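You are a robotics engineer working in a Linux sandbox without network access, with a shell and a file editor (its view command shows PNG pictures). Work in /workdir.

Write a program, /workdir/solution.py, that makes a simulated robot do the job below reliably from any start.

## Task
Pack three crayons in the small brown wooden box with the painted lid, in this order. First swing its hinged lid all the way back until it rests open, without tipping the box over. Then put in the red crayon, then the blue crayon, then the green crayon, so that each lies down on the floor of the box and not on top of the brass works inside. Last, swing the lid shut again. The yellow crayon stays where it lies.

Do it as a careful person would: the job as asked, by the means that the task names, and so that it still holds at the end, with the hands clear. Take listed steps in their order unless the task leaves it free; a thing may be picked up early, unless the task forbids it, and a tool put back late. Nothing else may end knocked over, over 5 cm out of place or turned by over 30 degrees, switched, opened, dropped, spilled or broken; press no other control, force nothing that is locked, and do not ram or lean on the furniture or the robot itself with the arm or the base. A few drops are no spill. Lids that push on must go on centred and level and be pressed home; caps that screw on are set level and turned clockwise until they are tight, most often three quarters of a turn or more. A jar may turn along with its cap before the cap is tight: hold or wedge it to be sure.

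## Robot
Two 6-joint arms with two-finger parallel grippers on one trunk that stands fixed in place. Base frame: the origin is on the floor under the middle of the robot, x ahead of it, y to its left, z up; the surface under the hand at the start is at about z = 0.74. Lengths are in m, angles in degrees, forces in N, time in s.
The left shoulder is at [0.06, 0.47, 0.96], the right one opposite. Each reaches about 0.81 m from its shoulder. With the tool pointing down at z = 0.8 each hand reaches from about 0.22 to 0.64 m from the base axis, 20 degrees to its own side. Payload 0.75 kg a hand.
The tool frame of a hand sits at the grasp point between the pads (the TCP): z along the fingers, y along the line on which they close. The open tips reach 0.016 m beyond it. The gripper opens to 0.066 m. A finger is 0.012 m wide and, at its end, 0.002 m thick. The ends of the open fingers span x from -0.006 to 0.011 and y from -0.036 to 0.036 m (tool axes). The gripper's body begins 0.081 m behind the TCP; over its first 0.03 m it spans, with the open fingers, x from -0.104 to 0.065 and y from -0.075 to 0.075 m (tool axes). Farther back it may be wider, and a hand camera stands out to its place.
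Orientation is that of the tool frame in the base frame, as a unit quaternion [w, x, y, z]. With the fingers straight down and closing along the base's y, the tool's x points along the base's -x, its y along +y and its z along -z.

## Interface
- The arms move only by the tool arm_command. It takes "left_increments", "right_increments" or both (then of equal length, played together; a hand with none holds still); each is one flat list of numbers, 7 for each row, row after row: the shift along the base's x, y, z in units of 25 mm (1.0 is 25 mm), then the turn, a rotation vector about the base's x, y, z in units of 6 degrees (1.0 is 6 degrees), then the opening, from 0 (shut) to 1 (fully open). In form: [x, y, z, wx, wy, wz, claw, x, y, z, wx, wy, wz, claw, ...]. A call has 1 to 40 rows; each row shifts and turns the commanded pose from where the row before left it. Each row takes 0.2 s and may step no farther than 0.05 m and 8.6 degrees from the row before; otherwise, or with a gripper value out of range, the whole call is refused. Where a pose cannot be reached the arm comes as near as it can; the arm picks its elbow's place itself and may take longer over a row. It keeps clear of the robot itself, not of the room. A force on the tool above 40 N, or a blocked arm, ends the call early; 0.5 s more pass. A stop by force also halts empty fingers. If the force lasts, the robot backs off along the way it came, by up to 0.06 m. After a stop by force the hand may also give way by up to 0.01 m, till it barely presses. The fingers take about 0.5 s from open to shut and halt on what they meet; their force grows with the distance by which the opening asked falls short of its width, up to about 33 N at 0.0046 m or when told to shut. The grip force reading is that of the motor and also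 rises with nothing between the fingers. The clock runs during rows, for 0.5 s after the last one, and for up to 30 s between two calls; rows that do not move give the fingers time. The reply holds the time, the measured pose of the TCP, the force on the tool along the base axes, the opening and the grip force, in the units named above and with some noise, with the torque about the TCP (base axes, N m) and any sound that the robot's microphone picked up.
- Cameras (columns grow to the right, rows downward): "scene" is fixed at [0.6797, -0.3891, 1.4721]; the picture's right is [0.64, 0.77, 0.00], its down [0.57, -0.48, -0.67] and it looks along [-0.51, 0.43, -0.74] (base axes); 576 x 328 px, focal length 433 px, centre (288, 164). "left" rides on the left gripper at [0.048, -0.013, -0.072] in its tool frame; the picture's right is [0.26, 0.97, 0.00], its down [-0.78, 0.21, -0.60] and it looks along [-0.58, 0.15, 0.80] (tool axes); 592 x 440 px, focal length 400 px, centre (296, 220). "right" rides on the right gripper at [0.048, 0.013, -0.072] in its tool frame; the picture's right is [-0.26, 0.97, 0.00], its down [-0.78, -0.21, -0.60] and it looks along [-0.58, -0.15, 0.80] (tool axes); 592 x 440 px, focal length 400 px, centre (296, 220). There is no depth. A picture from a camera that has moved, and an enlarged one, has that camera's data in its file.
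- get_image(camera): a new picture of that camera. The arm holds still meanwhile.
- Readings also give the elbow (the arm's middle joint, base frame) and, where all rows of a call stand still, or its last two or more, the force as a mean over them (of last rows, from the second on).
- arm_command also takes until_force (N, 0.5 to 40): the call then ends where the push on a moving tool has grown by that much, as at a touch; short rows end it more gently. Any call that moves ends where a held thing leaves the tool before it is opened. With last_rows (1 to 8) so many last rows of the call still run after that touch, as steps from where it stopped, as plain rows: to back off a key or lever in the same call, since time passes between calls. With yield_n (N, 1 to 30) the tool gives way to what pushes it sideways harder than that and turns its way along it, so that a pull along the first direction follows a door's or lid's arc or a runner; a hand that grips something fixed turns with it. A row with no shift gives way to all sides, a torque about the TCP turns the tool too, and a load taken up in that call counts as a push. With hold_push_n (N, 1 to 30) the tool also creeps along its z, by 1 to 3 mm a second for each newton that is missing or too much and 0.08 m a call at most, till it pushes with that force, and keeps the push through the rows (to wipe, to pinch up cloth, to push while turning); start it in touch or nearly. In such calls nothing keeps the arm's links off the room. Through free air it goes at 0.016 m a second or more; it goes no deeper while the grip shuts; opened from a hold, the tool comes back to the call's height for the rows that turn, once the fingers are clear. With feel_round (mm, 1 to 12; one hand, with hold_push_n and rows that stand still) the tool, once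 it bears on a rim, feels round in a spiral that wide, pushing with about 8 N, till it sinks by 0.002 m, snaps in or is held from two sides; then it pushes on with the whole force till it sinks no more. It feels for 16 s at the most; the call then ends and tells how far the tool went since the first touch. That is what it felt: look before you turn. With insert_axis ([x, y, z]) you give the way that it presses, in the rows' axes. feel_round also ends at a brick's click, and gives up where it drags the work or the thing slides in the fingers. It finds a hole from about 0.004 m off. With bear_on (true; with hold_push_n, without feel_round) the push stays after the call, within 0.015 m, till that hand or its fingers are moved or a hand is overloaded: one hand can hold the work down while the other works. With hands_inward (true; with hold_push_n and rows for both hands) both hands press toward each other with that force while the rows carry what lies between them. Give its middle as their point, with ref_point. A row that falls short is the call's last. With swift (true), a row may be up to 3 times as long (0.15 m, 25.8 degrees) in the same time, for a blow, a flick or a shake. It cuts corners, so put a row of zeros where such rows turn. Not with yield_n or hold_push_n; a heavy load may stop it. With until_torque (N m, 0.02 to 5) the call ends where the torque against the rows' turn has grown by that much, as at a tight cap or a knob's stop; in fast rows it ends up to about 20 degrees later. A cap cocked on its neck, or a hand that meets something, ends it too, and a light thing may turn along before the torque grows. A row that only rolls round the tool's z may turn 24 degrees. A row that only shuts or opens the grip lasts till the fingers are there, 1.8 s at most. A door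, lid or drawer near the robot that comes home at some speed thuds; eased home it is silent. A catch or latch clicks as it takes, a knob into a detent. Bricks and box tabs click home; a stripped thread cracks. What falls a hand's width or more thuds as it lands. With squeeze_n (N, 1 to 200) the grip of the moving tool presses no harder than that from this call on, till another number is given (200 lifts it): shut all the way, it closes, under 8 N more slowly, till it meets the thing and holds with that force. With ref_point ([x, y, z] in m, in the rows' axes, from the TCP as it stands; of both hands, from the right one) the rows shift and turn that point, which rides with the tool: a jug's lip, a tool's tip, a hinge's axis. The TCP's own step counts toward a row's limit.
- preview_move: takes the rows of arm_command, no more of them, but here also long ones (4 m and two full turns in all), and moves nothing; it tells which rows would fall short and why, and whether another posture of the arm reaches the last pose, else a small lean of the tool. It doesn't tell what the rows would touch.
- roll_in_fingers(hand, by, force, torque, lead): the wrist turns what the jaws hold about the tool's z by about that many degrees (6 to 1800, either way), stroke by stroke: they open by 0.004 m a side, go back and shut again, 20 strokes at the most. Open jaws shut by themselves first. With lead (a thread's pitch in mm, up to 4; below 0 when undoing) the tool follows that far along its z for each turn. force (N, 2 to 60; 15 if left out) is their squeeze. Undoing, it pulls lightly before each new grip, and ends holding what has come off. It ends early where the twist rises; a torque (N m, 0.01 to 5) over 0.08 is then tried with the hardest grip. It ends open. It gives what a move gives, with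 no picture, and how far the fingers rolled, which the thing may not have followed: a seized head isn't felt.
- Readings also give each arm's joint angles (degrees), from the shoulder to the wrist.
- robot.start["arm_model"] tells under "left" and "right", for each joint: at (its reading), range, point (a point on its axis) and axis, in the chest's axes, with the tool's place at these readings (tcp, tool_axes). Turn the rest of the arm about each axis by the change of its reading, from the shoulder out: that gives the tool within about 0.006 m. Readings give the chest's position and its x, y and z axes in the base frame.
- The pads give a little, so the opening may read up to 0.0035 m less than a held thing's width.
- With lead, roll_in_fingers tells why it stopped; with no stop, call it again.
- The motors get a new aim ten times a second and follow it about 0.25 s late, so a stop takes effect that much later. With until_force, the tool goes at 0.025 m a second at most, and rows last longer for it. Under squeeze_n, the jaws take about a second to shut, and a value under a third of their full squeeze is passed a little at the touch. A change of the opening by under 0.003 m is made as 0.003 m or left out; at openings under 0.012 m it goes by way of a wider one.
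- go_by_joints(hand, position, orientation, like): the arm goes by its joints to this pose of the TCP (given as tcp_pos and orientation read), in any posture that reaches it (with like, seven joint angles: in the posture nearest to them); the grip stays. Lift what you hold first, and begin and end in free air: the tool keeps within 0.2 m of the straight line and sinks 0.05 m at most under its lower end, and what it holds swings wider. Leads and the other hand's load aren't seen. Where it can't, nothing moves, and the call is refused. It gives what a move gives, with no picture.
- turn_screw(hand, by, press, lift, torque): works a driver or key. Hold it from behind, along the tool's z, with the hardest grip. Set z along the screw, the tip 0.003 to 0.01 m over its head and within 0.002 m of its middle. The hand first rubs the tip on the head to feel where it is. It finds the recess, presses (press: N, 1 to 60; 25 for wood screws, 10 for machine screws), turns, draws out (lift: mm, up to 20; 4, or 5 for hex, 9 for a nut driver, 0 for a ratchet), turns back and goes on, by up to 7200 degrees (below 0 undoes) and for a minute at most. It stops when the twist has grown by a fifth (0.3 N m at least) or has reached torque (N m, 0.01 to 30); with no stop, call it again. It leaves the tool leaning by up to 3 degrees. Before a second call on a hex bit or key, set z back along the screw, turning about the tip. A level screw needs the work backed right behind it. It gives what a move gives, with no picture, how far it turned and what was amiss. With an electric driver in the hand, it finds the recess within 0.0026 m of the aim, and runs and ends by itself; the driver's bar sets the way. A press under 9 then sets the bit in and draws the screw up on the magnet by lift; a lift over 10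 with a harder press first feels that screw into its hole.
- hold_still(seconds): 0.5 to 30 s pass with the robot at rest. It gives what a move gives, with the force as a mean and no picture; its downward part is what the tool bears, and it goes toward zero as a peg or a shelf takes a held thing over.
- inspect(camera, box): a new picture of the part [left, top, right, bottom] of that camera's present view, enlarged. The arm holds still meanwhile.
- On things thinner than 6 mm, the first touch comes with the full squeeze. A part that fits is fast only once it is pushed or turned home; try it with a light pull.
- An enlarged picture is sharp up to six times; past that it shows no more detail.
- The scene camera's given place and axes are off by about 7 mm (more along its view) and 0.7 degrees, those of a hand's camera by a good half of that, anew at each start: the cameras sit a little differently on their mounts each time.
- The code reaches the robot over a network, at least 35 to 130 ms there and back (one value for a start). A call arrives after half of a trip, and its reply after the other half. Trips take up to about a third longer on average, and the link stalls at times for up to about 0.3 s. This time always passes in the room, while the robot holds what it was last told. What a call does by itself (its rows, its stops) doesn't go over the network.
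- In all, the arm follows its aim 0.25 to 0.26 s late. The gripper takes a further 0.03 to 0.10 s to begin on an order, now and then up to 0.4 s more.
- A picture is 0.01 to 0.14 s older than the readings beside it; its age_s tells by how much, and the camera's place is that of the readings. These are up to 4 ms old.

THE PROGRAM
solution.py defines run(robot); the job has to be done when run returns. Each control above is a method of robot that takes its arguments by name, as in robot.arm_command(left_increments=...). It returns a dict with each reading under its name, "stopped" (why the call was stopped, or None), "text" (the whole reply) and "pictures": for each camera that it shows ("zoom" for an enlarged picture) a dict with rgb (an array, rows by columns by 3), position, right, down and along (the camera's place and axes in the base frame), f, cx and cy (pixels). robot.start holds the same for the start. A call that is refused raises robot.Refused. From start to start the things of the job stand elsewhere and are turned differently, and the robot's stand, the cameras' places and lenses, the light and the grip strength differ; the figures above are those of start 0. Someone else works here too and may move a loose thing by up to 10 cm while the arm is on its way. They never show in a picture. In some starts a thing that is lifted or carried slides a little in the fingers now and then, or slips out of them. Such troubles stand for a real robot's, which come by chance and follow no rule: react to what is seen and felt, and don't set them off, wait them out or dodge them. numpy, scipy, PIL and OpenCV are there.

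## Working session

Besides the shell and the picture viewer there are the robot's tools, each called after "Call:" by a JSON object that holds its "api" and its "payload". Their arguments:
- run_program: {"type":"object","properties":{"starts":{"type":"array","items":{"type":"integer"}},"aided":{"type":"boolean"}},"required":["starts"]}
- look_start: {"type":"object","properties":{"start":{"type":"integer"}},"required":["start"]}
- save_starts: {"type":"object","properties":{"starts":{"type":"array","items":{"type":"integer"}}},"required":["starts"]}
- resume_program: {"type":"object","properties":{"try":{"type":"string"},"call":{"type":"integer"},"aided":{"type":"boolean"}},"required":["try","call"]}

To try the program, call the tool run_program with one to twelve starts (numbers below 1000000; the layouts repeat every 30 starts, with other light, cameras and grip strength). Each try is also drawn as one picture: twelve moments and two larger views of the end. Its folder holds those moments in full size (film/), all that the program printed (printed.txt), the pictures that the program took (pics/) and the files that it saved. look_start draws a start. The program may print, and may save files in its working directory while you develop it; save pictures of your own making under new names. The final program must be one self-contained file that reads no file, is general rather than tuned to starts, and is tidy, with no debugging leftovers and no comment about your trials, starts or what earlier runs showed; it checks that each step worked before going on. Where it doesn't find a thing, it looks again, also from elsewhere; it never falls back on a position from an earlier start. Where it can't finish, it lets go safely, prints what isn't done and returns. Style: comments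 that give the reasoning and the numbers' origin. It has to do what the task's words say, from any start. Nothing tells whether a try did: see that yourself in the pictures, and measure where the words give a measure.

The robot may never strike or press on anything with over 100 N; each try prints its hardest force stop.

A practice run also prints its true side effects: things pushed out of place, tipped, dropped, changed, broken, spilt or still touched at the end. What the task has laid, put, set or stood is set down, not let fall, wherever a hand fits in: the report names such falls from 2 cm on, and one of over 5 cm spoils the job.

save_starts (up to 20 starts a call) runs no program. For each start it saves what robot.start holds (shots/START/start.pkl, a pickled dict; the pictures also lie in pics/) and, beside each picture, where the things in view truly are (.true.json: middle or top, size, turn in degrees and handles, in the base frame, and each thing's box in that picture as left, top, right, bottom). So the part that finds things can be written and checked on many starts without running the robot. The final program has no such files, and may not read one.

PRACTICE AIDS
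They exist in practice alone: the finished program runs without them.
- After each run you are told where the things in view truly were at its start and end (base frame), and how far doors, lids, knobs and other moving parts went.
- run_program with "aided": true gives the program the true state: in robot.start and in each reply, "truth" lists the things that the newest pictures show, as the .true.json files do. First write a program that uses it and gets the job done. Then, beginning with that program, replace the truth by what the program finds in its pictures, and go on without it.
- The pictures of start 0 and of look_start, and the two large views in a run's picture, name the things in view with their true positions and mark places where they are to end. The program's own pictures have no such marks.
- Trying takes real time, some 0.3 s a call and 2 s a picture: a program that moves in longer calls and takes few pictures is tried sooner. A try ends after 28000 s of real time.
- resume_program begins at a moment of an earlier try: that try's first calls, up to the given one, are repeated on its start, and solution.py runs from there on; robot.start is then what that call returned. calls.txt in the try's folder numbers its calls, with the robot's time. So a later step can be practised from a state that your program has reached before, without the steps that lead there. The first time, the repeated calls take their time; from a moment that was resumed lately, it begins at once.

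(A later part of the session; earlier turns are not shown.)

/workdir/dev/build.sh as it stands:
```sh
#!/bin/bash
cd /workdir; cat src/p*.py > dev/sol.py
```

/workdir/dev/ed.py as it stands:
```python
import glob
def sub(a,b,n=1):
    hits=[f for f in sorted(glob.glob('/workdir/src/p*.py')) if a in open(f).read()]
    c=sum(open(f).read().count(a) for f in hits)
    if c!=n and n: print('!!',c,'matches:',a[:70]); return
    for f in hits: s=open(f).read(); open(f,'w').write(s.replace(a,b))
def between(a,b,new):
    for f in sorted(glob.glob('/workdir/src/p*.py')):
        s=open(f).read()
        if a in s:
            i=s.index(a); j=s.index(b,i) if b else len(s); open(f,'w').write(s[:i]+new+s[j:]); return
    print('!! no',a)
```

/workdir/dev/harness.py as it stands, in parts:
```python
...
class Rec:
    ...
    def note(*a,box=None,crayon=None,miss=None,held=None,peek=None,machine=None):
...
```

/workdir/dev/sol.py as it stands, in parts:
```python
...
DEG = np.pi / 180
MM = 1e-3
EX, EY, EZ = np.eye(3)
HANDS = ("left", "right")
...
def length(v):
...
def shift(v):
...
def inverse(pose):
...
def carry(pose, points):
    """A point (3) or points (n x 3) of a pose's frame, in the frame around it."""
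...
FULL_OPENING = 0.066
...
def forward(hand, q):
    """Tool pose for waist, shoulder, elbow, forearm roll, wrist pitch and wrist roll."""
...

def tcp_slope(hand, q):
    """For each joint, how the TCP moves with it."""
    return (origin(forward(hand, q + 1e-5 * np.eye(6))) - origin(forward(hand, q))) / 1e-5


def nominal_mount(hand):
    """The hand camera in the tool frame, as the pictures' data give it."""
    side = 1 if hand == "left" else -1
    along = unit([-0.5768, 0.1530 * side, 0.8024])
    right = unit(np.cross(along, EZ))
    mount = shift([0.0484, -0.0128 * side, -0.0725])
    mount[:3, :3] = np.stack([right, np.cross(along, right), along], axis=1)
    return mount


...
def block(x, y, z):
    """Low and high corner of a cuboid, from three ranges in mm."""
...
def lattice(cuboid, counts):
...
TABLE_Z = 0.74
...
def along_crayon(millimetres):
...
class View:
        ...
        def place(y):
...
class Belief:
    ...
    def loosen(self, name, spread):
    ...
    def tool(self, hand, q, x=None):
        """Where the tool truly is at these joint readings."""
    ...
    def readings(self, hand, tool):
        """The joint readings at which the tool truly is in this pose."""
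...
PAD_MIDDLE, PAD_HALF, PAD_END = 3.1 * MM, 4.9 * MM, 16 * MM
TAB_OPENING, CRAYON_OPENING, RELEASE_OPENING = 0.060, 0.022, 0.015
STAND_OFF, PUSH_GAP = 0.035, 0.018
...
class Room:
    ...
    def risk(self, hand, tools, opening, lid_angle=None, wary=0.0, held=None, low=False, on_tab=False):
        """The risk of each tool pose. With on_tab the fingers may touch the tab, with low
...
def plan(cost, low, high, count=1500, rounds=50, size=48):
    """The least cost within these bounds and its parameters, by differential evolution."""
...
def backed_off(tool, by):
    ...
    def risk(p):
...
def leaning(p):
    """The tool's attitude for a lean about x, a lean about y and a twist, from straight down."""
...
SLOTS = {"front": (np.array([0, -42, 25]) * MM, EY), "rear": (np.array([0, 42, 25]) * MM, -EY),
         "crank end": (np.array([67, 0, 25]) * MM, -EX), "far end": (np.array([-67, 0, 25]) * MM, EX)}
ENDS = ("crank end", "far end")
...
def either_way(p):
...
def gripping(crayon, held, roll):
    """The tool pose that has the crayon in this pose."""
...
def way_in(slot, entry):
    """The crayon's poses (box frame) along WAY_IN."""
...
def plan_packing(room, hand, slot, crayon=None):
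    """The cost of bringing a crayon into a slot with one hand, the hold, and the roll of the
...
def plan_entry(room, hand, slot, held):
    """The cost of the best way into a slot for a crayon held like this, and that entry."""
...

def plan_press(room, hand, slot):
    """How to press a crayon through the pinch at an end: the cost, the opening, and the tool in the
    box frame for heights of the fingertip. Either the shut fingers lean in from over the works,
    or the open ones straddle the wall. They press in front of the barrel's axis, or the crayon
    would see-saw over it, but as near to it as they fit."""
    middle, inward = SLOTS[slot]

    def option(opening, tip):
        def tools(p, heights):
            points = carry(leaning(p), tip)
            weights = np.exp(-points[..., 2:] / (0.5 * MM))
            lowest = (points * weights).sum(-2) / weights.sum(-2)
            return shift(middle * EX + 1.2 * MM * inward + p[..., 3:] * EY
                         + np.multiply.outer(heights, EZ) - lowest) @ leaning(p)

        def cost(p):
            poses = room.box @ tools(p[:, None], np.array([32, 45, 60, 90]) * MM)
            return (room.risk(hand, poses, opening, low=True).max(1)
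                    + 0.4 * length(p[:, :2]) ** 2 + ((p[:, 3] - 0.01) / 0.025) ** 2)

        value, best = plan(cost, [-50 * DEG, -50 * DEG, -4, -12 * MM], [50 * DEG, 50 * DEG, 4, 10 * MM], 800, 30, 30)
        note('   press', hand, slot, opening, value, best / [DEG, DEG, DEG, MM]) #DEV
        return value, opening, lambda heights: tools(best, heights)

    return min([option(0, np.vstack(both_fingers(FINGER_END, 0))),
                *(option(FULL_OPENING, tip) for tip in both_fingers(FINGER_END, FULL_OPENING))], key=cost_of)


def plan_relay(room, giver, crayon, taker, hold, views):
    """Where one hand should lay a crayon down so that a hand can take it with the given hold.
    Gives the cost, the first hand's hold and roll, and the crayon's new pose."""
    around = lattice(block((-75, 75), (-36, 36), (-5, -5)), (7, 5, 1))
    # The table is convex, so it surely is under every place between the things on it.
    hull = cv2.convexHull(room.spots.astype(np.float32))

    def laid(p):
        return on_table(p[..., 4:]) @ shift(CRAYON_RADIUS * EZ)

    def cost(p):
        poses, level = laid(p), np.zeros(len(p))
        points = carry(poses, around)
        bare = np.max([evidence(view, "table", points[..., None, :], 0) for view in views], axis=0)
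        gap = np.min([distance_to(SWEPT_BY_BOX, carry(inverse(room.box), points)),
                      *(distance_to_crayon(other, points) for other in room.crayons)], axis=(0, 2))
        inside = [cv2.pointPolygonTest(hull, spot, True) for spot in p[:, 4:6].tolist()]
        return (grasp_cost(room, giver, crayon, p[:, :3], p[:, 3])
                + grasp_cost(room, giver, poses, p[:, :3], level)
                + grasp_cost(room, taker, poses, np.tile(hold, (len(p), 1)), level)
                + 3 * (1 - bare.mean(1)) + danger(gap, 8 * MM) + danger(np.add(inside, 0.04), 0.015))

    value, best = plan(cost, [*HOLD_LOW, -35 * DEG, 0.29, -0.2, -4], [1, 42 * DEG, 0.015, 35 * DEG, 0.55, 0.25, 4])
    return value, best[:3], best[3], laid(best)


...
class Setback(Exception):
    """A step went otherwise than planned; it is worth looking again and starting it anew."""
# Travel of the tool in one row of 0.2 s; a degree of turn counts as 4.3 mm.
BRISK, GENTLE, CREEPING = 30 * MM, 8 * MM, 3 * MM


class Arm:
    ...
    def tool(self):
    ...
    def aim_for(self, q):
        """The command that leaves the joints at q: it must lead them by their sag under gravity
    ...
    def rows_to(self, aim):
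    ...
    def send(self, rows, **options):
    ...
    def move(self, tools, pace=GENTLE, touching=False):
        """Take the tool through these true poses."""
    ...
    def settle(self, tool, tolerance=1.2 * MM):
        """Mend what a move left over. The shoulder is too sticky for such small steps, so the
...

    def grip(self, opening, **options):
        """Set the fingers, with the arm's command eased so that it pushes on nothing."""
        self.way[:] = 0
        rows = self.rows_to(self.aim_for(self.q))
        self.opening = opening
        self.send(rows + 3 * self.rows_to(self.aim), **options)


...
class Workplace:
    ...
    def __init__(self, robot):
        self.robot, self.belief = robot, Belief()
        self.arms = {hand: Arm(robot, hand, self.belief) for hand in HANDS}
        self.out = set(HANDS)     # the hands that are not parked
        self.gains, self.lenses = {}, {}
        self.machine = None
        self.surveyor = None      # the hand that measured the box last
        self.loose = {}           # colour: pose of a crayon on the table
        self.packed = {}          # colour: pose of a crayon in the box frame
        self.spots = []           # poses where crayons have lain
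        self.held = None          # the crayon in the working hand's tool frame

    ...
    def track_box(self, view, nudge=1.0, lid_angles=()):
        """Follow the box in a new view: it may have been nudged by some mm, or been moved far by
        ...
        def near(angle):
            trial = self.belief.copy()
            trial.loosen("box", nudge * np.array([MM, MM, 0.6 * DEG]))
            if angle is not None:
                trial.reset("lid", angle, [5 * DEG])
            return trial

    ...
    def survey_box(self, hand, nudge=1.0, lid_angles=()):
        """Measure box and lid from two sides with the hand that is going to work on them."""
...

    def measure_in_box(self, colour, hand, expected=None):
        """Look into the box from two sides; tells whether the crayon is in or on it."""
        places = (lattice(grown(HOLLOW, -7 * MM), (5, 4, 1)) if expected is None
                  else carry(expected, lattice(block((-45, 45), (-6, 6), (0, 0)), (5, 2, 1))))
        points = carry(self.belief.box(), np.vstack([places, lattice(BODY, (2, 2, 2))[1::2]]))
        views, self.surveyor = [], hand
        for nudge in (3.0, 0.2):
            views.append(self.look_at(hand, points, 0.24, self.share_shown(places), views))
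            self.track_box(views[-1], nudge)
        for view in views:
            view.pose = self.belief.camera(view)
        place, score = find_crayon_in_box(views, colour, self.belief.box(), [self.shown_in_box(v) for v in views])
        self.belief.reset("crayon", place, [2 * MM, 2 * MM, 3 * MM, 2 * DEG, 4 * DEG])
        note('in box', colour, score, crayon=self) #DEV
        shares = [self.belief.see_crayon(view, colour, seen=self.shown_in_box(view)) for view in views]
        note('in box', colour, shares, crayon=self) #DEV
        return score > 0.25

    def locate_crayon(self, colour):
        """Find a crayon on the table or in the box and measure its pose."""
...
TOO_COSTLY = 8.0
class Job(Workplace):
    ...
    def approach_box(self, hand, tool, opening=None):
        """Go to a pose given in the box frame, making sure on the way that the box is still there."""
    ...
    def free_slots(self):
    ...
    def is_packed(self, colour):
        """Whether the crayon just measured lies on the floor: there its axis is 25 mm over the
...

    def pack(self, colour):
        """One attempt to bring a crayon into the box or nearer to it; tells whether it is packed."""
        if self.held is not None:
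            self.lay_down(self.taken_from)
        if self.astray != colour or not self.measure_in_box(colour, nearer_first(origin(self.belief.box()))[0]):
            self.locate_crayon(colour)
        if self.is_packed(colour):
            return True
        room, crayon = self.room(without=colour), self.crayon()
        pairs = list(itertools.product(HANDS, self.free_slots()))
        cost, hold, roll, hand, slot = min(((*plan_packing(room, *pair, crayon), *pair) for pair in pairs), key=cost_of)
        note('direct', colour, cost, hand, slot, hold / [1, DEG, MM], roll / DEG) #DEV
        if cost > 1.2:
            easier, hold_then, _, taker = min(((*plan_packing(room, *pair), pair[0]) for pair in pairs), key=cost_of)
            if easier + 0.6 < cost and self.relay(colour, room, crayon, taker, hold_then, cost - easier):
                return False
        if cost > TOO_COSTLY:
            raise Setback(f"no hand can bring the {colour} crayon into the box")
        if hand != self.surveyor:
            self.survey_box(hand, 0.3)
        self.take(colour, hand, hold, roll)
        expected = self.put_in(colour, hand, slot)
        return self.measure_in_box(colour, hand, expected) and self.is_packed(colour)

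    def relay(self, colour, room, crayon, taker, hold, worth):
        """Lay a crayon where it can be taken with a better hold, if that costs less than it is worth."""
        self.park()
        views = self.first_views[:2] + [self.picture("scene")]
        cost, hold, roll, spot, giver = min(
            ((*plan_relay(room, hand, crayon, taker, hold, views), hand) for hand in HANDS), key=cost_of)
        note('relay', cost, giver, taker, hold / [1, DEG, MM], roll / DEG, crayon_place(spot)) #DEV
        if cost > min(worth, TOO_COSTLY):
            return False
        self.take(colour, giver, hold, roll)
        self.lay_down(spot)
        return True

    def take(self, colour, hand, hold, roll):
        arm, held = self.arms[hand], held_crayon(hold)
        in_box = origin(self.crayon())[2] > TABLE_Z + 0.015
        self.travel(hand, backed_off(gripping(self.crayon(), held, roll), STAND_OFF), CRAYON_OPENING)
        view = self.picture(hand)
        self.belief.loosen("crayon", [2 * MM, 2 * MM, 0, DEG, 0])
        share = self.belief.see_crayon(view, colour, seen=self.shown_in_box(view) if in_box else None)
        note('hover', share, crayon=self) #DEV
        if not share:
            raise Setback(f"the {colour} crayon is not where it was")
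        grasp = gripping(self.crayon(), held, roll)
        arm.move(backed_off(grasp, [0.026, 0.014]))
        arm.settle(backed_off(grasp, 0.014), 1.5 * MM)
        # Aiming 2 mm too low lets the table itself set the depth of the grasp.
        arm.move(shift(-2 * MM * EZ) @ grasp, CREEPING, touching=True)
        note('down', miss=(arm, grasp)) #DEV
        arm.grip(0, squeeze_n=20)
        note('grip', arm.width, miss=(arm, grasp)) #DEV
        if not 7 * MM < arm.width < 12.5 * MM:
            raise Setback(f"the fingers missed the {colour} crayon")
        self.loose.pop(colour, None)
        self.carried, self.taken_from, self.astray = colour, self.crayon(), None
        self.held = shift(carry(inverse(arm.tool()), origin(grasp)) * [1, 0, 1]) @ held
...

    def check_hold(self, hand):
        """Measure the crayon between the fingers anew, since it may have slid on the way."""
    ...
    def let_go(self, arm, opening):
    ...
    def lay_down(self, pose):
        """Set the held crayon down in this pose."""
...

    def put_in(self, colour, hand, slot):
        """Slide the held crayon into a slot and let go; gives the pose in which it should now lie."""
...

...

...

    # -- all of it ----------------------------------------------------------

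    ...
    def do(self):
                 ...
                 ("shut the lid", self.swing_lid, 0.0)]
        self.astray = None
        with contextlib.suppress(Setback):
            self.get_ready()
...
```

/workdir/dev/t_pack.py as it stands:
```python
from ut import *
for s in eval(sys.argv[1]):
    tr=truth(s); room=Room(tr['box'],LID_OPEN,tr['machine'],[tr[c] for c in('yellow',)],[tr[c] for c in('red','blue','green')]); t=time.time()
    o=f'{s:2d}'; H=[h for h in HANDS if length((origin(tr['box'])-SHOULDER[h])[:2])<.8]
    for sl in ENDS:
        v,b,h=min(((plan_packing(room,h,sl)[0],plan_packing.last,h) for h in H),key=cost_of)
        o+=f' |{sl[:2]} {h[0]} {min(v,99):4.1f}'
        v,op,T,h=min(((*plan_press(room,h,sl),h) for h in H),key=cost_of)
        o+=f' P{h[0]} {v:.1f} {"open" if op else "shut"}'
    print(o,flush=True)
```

```bash
cd /workdir/dev; cat > /tmp/e1.py <<'E'
from ed import *
between('def plan_press','def plan_relay','''def fingertip(opening, side):
    return PAD_MIDDLE * EX + PAD_END * EZ + np.multiply.outer(either_way(side) * (opening / 2 + MM), EY)


def plan_press(room, hand, slot):
    """How to press a crayon through the pinch at an end with one finger, the other one outside the
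    wall. Gives the cost, the opening, that fingertip, and the tool (box frame) for its heights.
    It presses in front of the barrel's axis, or the crayon would see-saw over it."""
    middle, inward = SLOTS[slot]

    def tools(p, heights):
        return (shift(middle * EX + 1.2 * MM * inward + p[..., 3:4] * EY + np.multiply.outer(heights, EZ))
                @ leaning(p) @ shift(-fingertip(p[..., 4], p[..., 2] * inward[0])))

    def cost(p):
        poses = room.box @ tools(p[:, None], np.array([32, 45, 60, 90]) * MM)
        return (room.risk(hand, poses, p[0, 4], low=True).max(1) + 4 * p[:, 4]
                + 0.4 * length(p[:, :2]) ** 2 + ((p[:, 3] - 0.01) / 0.025) ** 2)

    options = []
    for twist, opening in itertools.product((-90 * DEG, 90 * DEG), (0.028, FULL_OPENING)):
        centre, half = np.array([0, 0, twist, -MM, opening]), [45 * DEG, 25 * DEG, 40 * DEG, 11 * MM, 0]
        options.append(plan(cost, centre - half, centre + half, 200, 20, 20))
    value, best = min(options, key=cost_of)
    note('   press', hand, slot, value, best / [DEG, DEG, DEG, MM, MM]) #DEV
    return value, best[4], fingertip(best[4], best[2] * inward[0]), lambda heights: tools(best, heights)


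''')
between('def tcp_slope','def nominal_mount','''def tcp_slope(hand, q, point=(0, 0, 0)):
    """For each joint, how the TCP, or another point of the tool, moves with it."""
    return (carry(forward(hand, q + 1e-5 * np.eye(6)), point) - carry(forward(hand, q), point)) / 1e-5


''')
sub('''BRISK, GENTLE, CREEPING = 30 * MM, 8 * MM, 3 * MM
''','''BRISK, GENTLE, CREEPING = 30 * MM, 8 * MM, 3 * MM
STIFFNESS = np.array([1000, 220, 1000, 70, 1000, 35])   # N m per radian, from force and lag readings
''')
sub('''    def grip(self, opening, **options):''','''    def bear_down(self, tool, point, forces):
        """Keep this true pose, with a point of the tool pressing down; one force for each row."""
        q = self.belief.readings(self.hand, tool)
        give = tcp_slope(self.hand, q, point) @ -EZ / STIFFNESS
        self.way[:] = [0, 1, 0, 0, 0, 0]
        self.send([row for force in forces for row in self.rows_to(self.aim_for(q + force * give))])

    def grip(self, opening, **options):''')
between('    def pack(self, colour):','    def relay(','''    def hanging_at(self):
        """The end at which the crayon just measured hangs in the pinch, if it does."""
        ends = carry(inverse(self.belief.box()) @ self.crayon(), along_crayon([-30, 30]))
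        for slot in ENDS:
            if np.abs(ends[:, 0] - SLOTS[slot][0][0]).max() < 9 * MM and ends[:, 2].mean() < 52 * MM:
                return slot
        return None

    def pack(self, colour):
        """Look where a crayon is, and tell whether it is packed; if not, bring it a step nearer."""
        if self.held is not None:
            self.lay_down(self.taken_from)
        if self.expected is None or not self.measure_in_box(colour, *self.expected):
            self.locate_crayon(colour)
        self.expected = None
        if self.is_packed(colour):
            return True
        if self.hanging_at():
            self.press_home(self.hanging_at())
        else:
            self.fetch(colour)
        return False

    def fetch(self, colour):
        """Bring the crayon just measured into the easiest free slot, or first to a handier place."""
        room, crayon, slots = self.room(without=colour), self.crayon(), self.free_slots()
        # An end is worth its press only when the long strips are taken or hard to get at.
        extra = {slot: 1 + min(plan_press(room, hand, slot)[0] for hand in HANDS) if slot in ENDS else 0
                 for slot in slots}

        def best(lying):
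            options = [(*plan_packing(room, hand, slot, lying), hand, slot) for hand in HANDS for slot in slots]
            return min(((cost + extra[rest[-1]] - min(extra.values()), *rest) for cost, *rest in options), key=cost_of)

        cost, hold, roll, hand, slot = best(crayon)
        note('direct', colour, cost, hand, slot, hold / [1, DEG, MM], roll / DEG) #DEV
        if cost > 1.3:
            easier, hold_then, _, taker, _ = best(None)
            if easier + 0.7 < cost and self.relay(colour, room, crayon, taker, hold_then, cost - easier):
                return
        if cost > TOO_COSTLY:
            raise Setback(f"no hand can bring the {colour} crayon into the box")
        if hand != self.surveyor:
            self.survey_box(hand, 0.3)
        self.take(colour, hand, hold, roll)
        self.put_in(hand, slot)

''')
sub('''        self.carried, self.taken_from, self.astray = colour, self.crayon(), None''','''        self.carried, self.taken_from = colour, self.crayon()''')
sub('''        self.astray = None
        with''','''        with''')
sub('''        self.held = None          # the crayon in''','''        self.expected = None      # the hand that last took a crayon to the box, and to which slot
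        self.held = None          # the crayon in''')
between('    def put_in(','    # -- all of it','''    def put_in(self, hand, slot):
        """Slide the held crayon into a slot till its point stands on the floor, and let go."""
        arm = self.arms[hand]

        def tools():
            return gripping(way_in(slot, entry), self.held, entry[2])

        self.expected = hand, slot
        cost, entry = plan_entry(self.room(), hand, slot, self.held)
        note('entry', cost, entry / [1, DEG, DEG, MM]) #DEV
        self.approach_box(hand, tools()[0])
        self.track_box(self.check_hold(hand), 0.3)
        arm.move(self.belief.box() @ tools()[:2])
        arm.settle(self.belief.box() @ tools()[1])
        self.track_box(self.check_hold(hand), 0.3)
        path = self.belief.box() @ tools()
        arm.move(path[2:], 2 * MM, touching=True)
        note('inserted', miss=(arm, path[-1]), held=(self, arm), peek=self) #DEV
        self.let_go(arm, RELEASE_OPENING)
        arm.move(backed_off(arm.tool(), STAND_OFF))

    def press_home(self, slot):
        """Press the crayon that hangs at an end down to the floor. Under the 20 N of an ordinary
        push fit it eases through the pinch by a millimetre or two in each 8 s."""
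        cost, opening, tip, tools, hand = min(
            ((*plan_press(self.room(), hand, slot), hand) for hand in HANDS),
            key=lambda option: option[0] + 0.5 * (option[-1] != self.surveyor))
        if cost > TOO_COSTLY:
            raise Setback("no hand can press the crayon down")
        arm, self.expected = self.arms[hand], (hand, slot)

        def height():
            return carry(arm.tool(), tip)[2] - TABLE_Z

        if hand != self.surveyor:
            self.survey_box(hand, 0.3)
        self.approach_box(hand, tools(0.095), opening)
        box = self.belief.box()
        arm.move(box @ tools(0.062))
        arm.settle(box @ tools(0.06))
        arm.move(box @ tools(0.046), 2 * MM, touching=True)
        force = 20
        arm.bear_down(box @ tools(height()), tip, np.linspace(0, force, 15))
        for _ in range(30):
            before = height()
            arm.bear_down(box @ tools(before), tip, [force] * 40)
            note('press', force, carry(inverse(box) @ arm.tool(), tip) / MM) #DEV
            if before - height() < 0.4 * MM:
                if before < 0.036 or force > 25:
                    break
                force += 4
        arm.move(box @ tools(0.095))

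''')
between('    def measure_in_box','        points = carry(self.belief.box(), np.vstack([places','''    def measure_in_box(self, colour, hand, slot=None):
        """Look into the box, or one slot, from two sides; tells whether the crayon is in or on it."""
        places = lattice(block((-66, 66), (-41, 41), (27, 27)), (5, 4, 1))
        if slot:
            middle, inward = SLOTS[slot]
            places = middle + lattice(block((-40, 40), (-3, 3), (2, 2)), (5, 2, 1)) @ [np.cross(inward, EZ), inward, EZ]
''')
sub("arm.grip(0, squeeze_n=20)","arm.grip(0, squeeze_n=30)")
sub('''            trial.loosen("box", nudge * np.array([MM, MM, 0.6 * DEG]))
''','''            trial.loosen("box", nudge * np.array([MM, MM, 0.6 * DEG]))
            trial.loosen("lid", [0.3 * nudge * DEG])
''')
E
PYTHONPATH=. python /tmp/e1.py; ./build.sh; export OMP_NUM_THREADS=1; python t_pack.py '[0,3,12,17]'
cat > ../solution.py <<'E'
import sys; sys.path.insert(0,'/workdir/dev')
from harness import run
E
```

```text
Traceback (most recent call last):
  File "/workdir/dev/t_pack.py", line 8, in <module>
    v,op,T,h=min(((*plan_press(room,h,sl),h) for h in H),key=cost_of)
    ^^^^^^^^
ValueError: too many values to unpack (expected 4)
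```

```bash
cd /workdir; wc -l src/*.py; cat src/p1_geom.py; cat dev/build.sh; cat solution.py
```

```text
  235 src/p1_geom.py
  298 src/p2_edges.py
  162 src/p3_find.py
  132 src/p4_belief.py
  415 src/p5_plan.py
  119 src/p6_arm.py
  582 src/p7_job.py
 1943 total
import contextlib
import copy
import itertools

import cv2
import numpy as np
from scipy import ndimage
from scipy.spatial.transform import Rotation

DEG = np.pi / 180
MM = 1e-3
EX, EY, EZ = np.eye(3)
HANDS = ("left", "right")
def note(*a, **k): pass #DEV


# ---------------------------------------------------------------------------
# Poses (4 x 4 matrices; all of these also take stacks of them)
# ---------------------------------------------------------------------------

def unit(v):
    v = np.asarray(v, float)
    return v / (np.linalg.norm(v, axis=-1, keepdims=True) + 1e-12)


def length(v):
    return np.linalg.norm(v, axis=-1)


def shift(v):
    v = np.asarray(v, float)
    pose = np.tile(np.eye(4), v.shape[:-1] + (1, 1))
    pose[..., :3, 3] = v
    return pose


def turn(axis, angle=1.0):
    """Rotation about an axis through the origin, or by a rotation vector."""
    v = np.asarray(axis, float) * np.asarray(angle, float)[..., None]
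    pose = shift(np.zeros_like(v))
    pose[..., :3, :3] = Rotation.from_rotvec(v.reshape(-1, 3)).as_matrix().reshape(v.shape + (3,))
    return pose


def rotation_vector(pose):
    flat = Rotation.from_matrix(pose[..., :3, :3].reshape(-1, 3, 3)).as_rotvec()
    return flat.reshape(pose.shape[:-2] + (3,))


def inverse(pose):
    return np.linalg.inv(pose)


def origin(pose):
    return pose[..., :3, 3]


def carry(pose, points):
    """A point (3) or points (n x 3) of a pose's frame, in the frame around it."""
    points = np.asarray(points, float)
    if points.ndim == 1:
        return pose[..., :3, :3] @ points + origin(pose)
    return points @ np.swapaxes(pose[..., :3, :3], -1, -2) + origin(pose)[..., None, :]


def small_motion(six):
    return shift(six[:3]) @ turn(six[3:6])


# ---------------------------------------------------------------------------
# The arm
# ---------------------------------------------------------------------------

# Link lengths and joint ranges as in robot.start["arm_model"].
SHOULDER = {"left": np.array([0.06, 0.47, 0.96]), "right": np.array([0.06, -0.47, 0.96])}
UPPER_ARM, FOREARM, WRIST_TO_TCP = 0.30586, 0.3, 0.19972
ELBOW_KINK = 11.226 * DEG
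FULL_OPENING = 0.066
DOWN = turn(EY, np.pi)


def forward(hand, q):
    """Tool pose for waist, shoulder, elbow, forearm roll, wrist pitch and wrist roll."""
    q = np.moveaxis(np.asarray(q, float), -1, 0)
    upper = UPPER_ARM * np.array([np.sin(ELBOW_KINK), 0, np.cos(ELBOW_KINK)])
    return (shift(SHOULDER[hand]) @ turn(EZ, q[0]) @ turn(EY, q[1]) @ shift(upper)
            @ turn(EY, q[2]) @ shift(FOREARM * EZ) @ turn(EZ, q[3]) @ turn(EY, q[4])
            @ turn(EZ, q[5]) @ shift(WRIST_TO_TCP * EZ))


def joints(hand, tool):
    """The elbow-up solution; out of reach it comes with a straight elbow."""
    wrist = carry(tool, -WRIST_TO_TCP * EZ) - SHOULDER[hand]
    waist = np.arctan2(wrist[..., 1], wrist[..., 0])
    cosine = (length(wrist) ** 2 - UPPER_ARM ** 2 - FOREARM ** 2) / (2 * UPPER_ARM * FOREARM)
    bend = np.arccos(np.clip(cosine, -1, 1))
    upper = (np.arctan2(length(wrist[..., :2]), wrist[..., 2])
             - np.arctan2(FOREARM * np.sin(bend), UPPER_ARM + FOREARM * np.cos(bend)))
    m = turn(EY, -upper - bend) @ turn(EZ, -waist) @ tool
    return np.stack([waist, upper - ELBOW_KINK, bend + ELBOW_KINK,
                     np.arctan2(m[..., 1, 2], m[..., 0, 2]),
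                     np.arccos(np.clip(m[..., 2, 2], -1, 1)),
                     np.arctan2(m[..., 2, 1], -m[..., 2, 0])], axis=-1)


def tcp_slope(hand, q, point=(0, 0, 0)):
    """For each joint, how the TCP, or another point of the tool, moves with it."""
    return (carry(forward(hand, q + 1e-5 * np.eye(6)), point) - carry(forward(hand, q), point)) / 1e-5


def nominal_mount(hand):
    """The hand camera in the tool frame, as the pictures' data give it."""
    side = 1 if hand == "left" else -1
    along = unit([-0.5768, 0.1530 * side, 0.8024])
    right = unit(np.cross(along, EZ))
    mount = shift([0.0484, -0.0128 * side, -0.0725])
    mount[:3, :3] = np.stack([right, np.cross(along, right), along], axis=1)
    return mount


# ---------------------------------------------------------------------------
# Shapes (sizes measured in calibrated pictures)
# ---------------------------------------------------------------------------

def block(x, y, z):
    """Low and high corner of a cuboid, from three ranges in mm."""
    return np.array([x, y, z], float).T * MM


def corners(cuboid):
    return np.array(list(itertools.product(*cuboid.T)))


def grown(cuboid, by):
    return cuboid + np.array([[-by], [by]])


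def lattice(cuboid, counts):
    return np.array(list(itertools.product(*map(np.linspace, *cuboid, counts))))


def distance_to(cuboid, points):
    """Signed distance of points from a cuboid."""
    d = np.maximum(cuboid[0] - points, points - cuboid[1])
    return length(np.maximum(d, 0)) + np.minimum(d.max(-1), 0)


# Box frame: origin on the table under the box's middle, x along the hinge
# towards the crank, y towards the hinge, z up. Lid and tab are given shut.
TABLE_Z = 0.74
BODY = block((-80, 80), (-55, 55), (0, 70))
HOLLOW = block((-72, 72), (-47, 47), (20, 70))
LID = block((-80.2, 80.2), (-55.2, 55.3), (70.5, 81))
TAB = block((-19.6, 19.6), (-68.2, -55), (74, 79.5))
COMB = block((-49.3, 49.3), (-34.2, -12), (31, 34))
WORKS = block((-50, 50), (-34, 5), (20, 34))
BARREL_AXIS, BARREL_RADIUS, BARREL_HALF = np.array([0, 18, 38]) * MM, 13 * MM, 50 * MM
HINGE = np.array([0, 55.2, 69.8]) * MM
LID_OPEN = 100 * DEG
ROUNDING = {"body": 4 * MM, "lid": 4.2 * MM, "tab": 2.4 * MM}

# Crayon frame: origin in its middle, x towards the point.
CRAYON_HALF, CRAYON_RADIUS, CONE_START = 45 * MM, 5 * MM, 31 * MM
CRAYON = block((-45, 45), (-5, 5), (-5, 5))
BAND = np.array([-31.8, -17.8]) * MM

# The sewing machine, from the table under its middle with y towards its blue head.
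MACHINE_BED = block((-90, 90), (-200, 205), (0, 60))
MACHINE_HEAD = block((-45, 45), (73, 145), (135, 255))
MACHINE_FRAME = block((-55, 55), (-200, 145), (60, 265))
MACHINE_LEVER = block((5, 35), (120, 185), (110, 140))

# The robot's own deck (base frame), and a finger from its pad's plane outward (tool frame).
DECK = block((-250, 185), (-620, 620), (780, 835))
FINGER_END = np.array([(8, 0, 16), (-1.8, 0, 16), (8, 2, 16), (-1.8, 2, 16)]) * MM
FINGER_WAIST = np.array([(24, 5.5, -44), (-23, 5, -44), (20.2, 27.8, -44), (-18, 27.8, -44)]) * MM
FINGER_ROOT = np.array([(26, 8, -60), (-23, 8, -81), (26, 38, -62), (-18, 42, -81)]) * MM


def lid_pose(angle):
    return shift(HINGE) @ turn(-EX, angle) @ shift(-HINGE)


def on_table(place):
    """The pose for x, y and a turn about the vertical."""
    return shift(place * [1, 1, 0] + TABLE_Z * EZ) @ turn(EZ, place[..., 2])


def crayon_pose(place):
    """The pose for x, y, z, the heading of the point and how far it dips."""
    return shift(place[..., :3]) @ turn(EZ, place[..., 3]) @ turn(EY, place[..., 4])


def crayon_place(pose):
    x, y, z = pose[:3, 0]
    return np.array([*origin(pose), np.arctan2(y, x), np.arctan2(-z, np.hypot(x, y))])


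def along_crayon(millimetres):
    return np.outer(millimetres, MM * EX)


def both_fingers(points, opening):
    return [(points + opening / 2 * EY) * [1, side, 1] for side in (-1, 1)]


def gripper_spheres(hand):
    """Centres and radii that cover the gripper behind its fingers (tool frame)."""
    rail = [(x, y, -96, 16) for x in (-8, 20) for y in (-47, -24, 0, 24, 47)]
    rail += [(x, y, z, 2) for x in (-18, 30) for y in (-60, 60) for z in (-83, -110)]
    cameras = [(54, -14 if hand == "left" else 14, -81, 13), (-76, 0, -112, 31), (-42, 0, -125, 25)]
    wrist = [(0, 0, -135, 34), (0, 0, -168, 36), (-32, 0, -172, 30), (0, 0, -200, 38)]
    return np.array(rail + cameras + wrist) * MM


def elbow(hand, q):
    reach, rise = np.sin(q[..., 1] + ELBOW_KINK), np.cos(q[..., 1] + ELBOW_KINK)
    return SHOULDER[hand] + UPPER_ARM * np.stack(
        [reach * np.cos(q[..., 0]), reach * np.sin(q[..., 0]), rise], axis=-1)


def optimise(score, crowd, spread, rounds=6, bounds=(-np.inf, np.inf), keep=24, brood=16):
    """The best of a crowd of candidates that is bred on with ever smaller steps, and its score."""
    rng = np.random.default_rng(len(crowd))
    values = score(crowd)
    for k in range(rounds):
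        best = np.argsort(-values)[:keep]
        young = np.repeat(crowd[best], brood, axis=0)
        young = np.clip(young + rng.normal(size=young.shape) * spread * 0.65 ** k, *bounds)
        crowd, values = np.vstack([crowd[best], young]), np.hstack([values[best], score(young)])
    return crowd[values.argmax()], values.max()


def scatter(low, high, count):
    return np.random.default_rng(count).uniform(low, high, (count, len(low)))
#!/bin/bash
cd /workdir; cat src/p*.py > dev/sol.py
import sys; sys.path.insert(0,'/workdir/dev')
from harness import run
```

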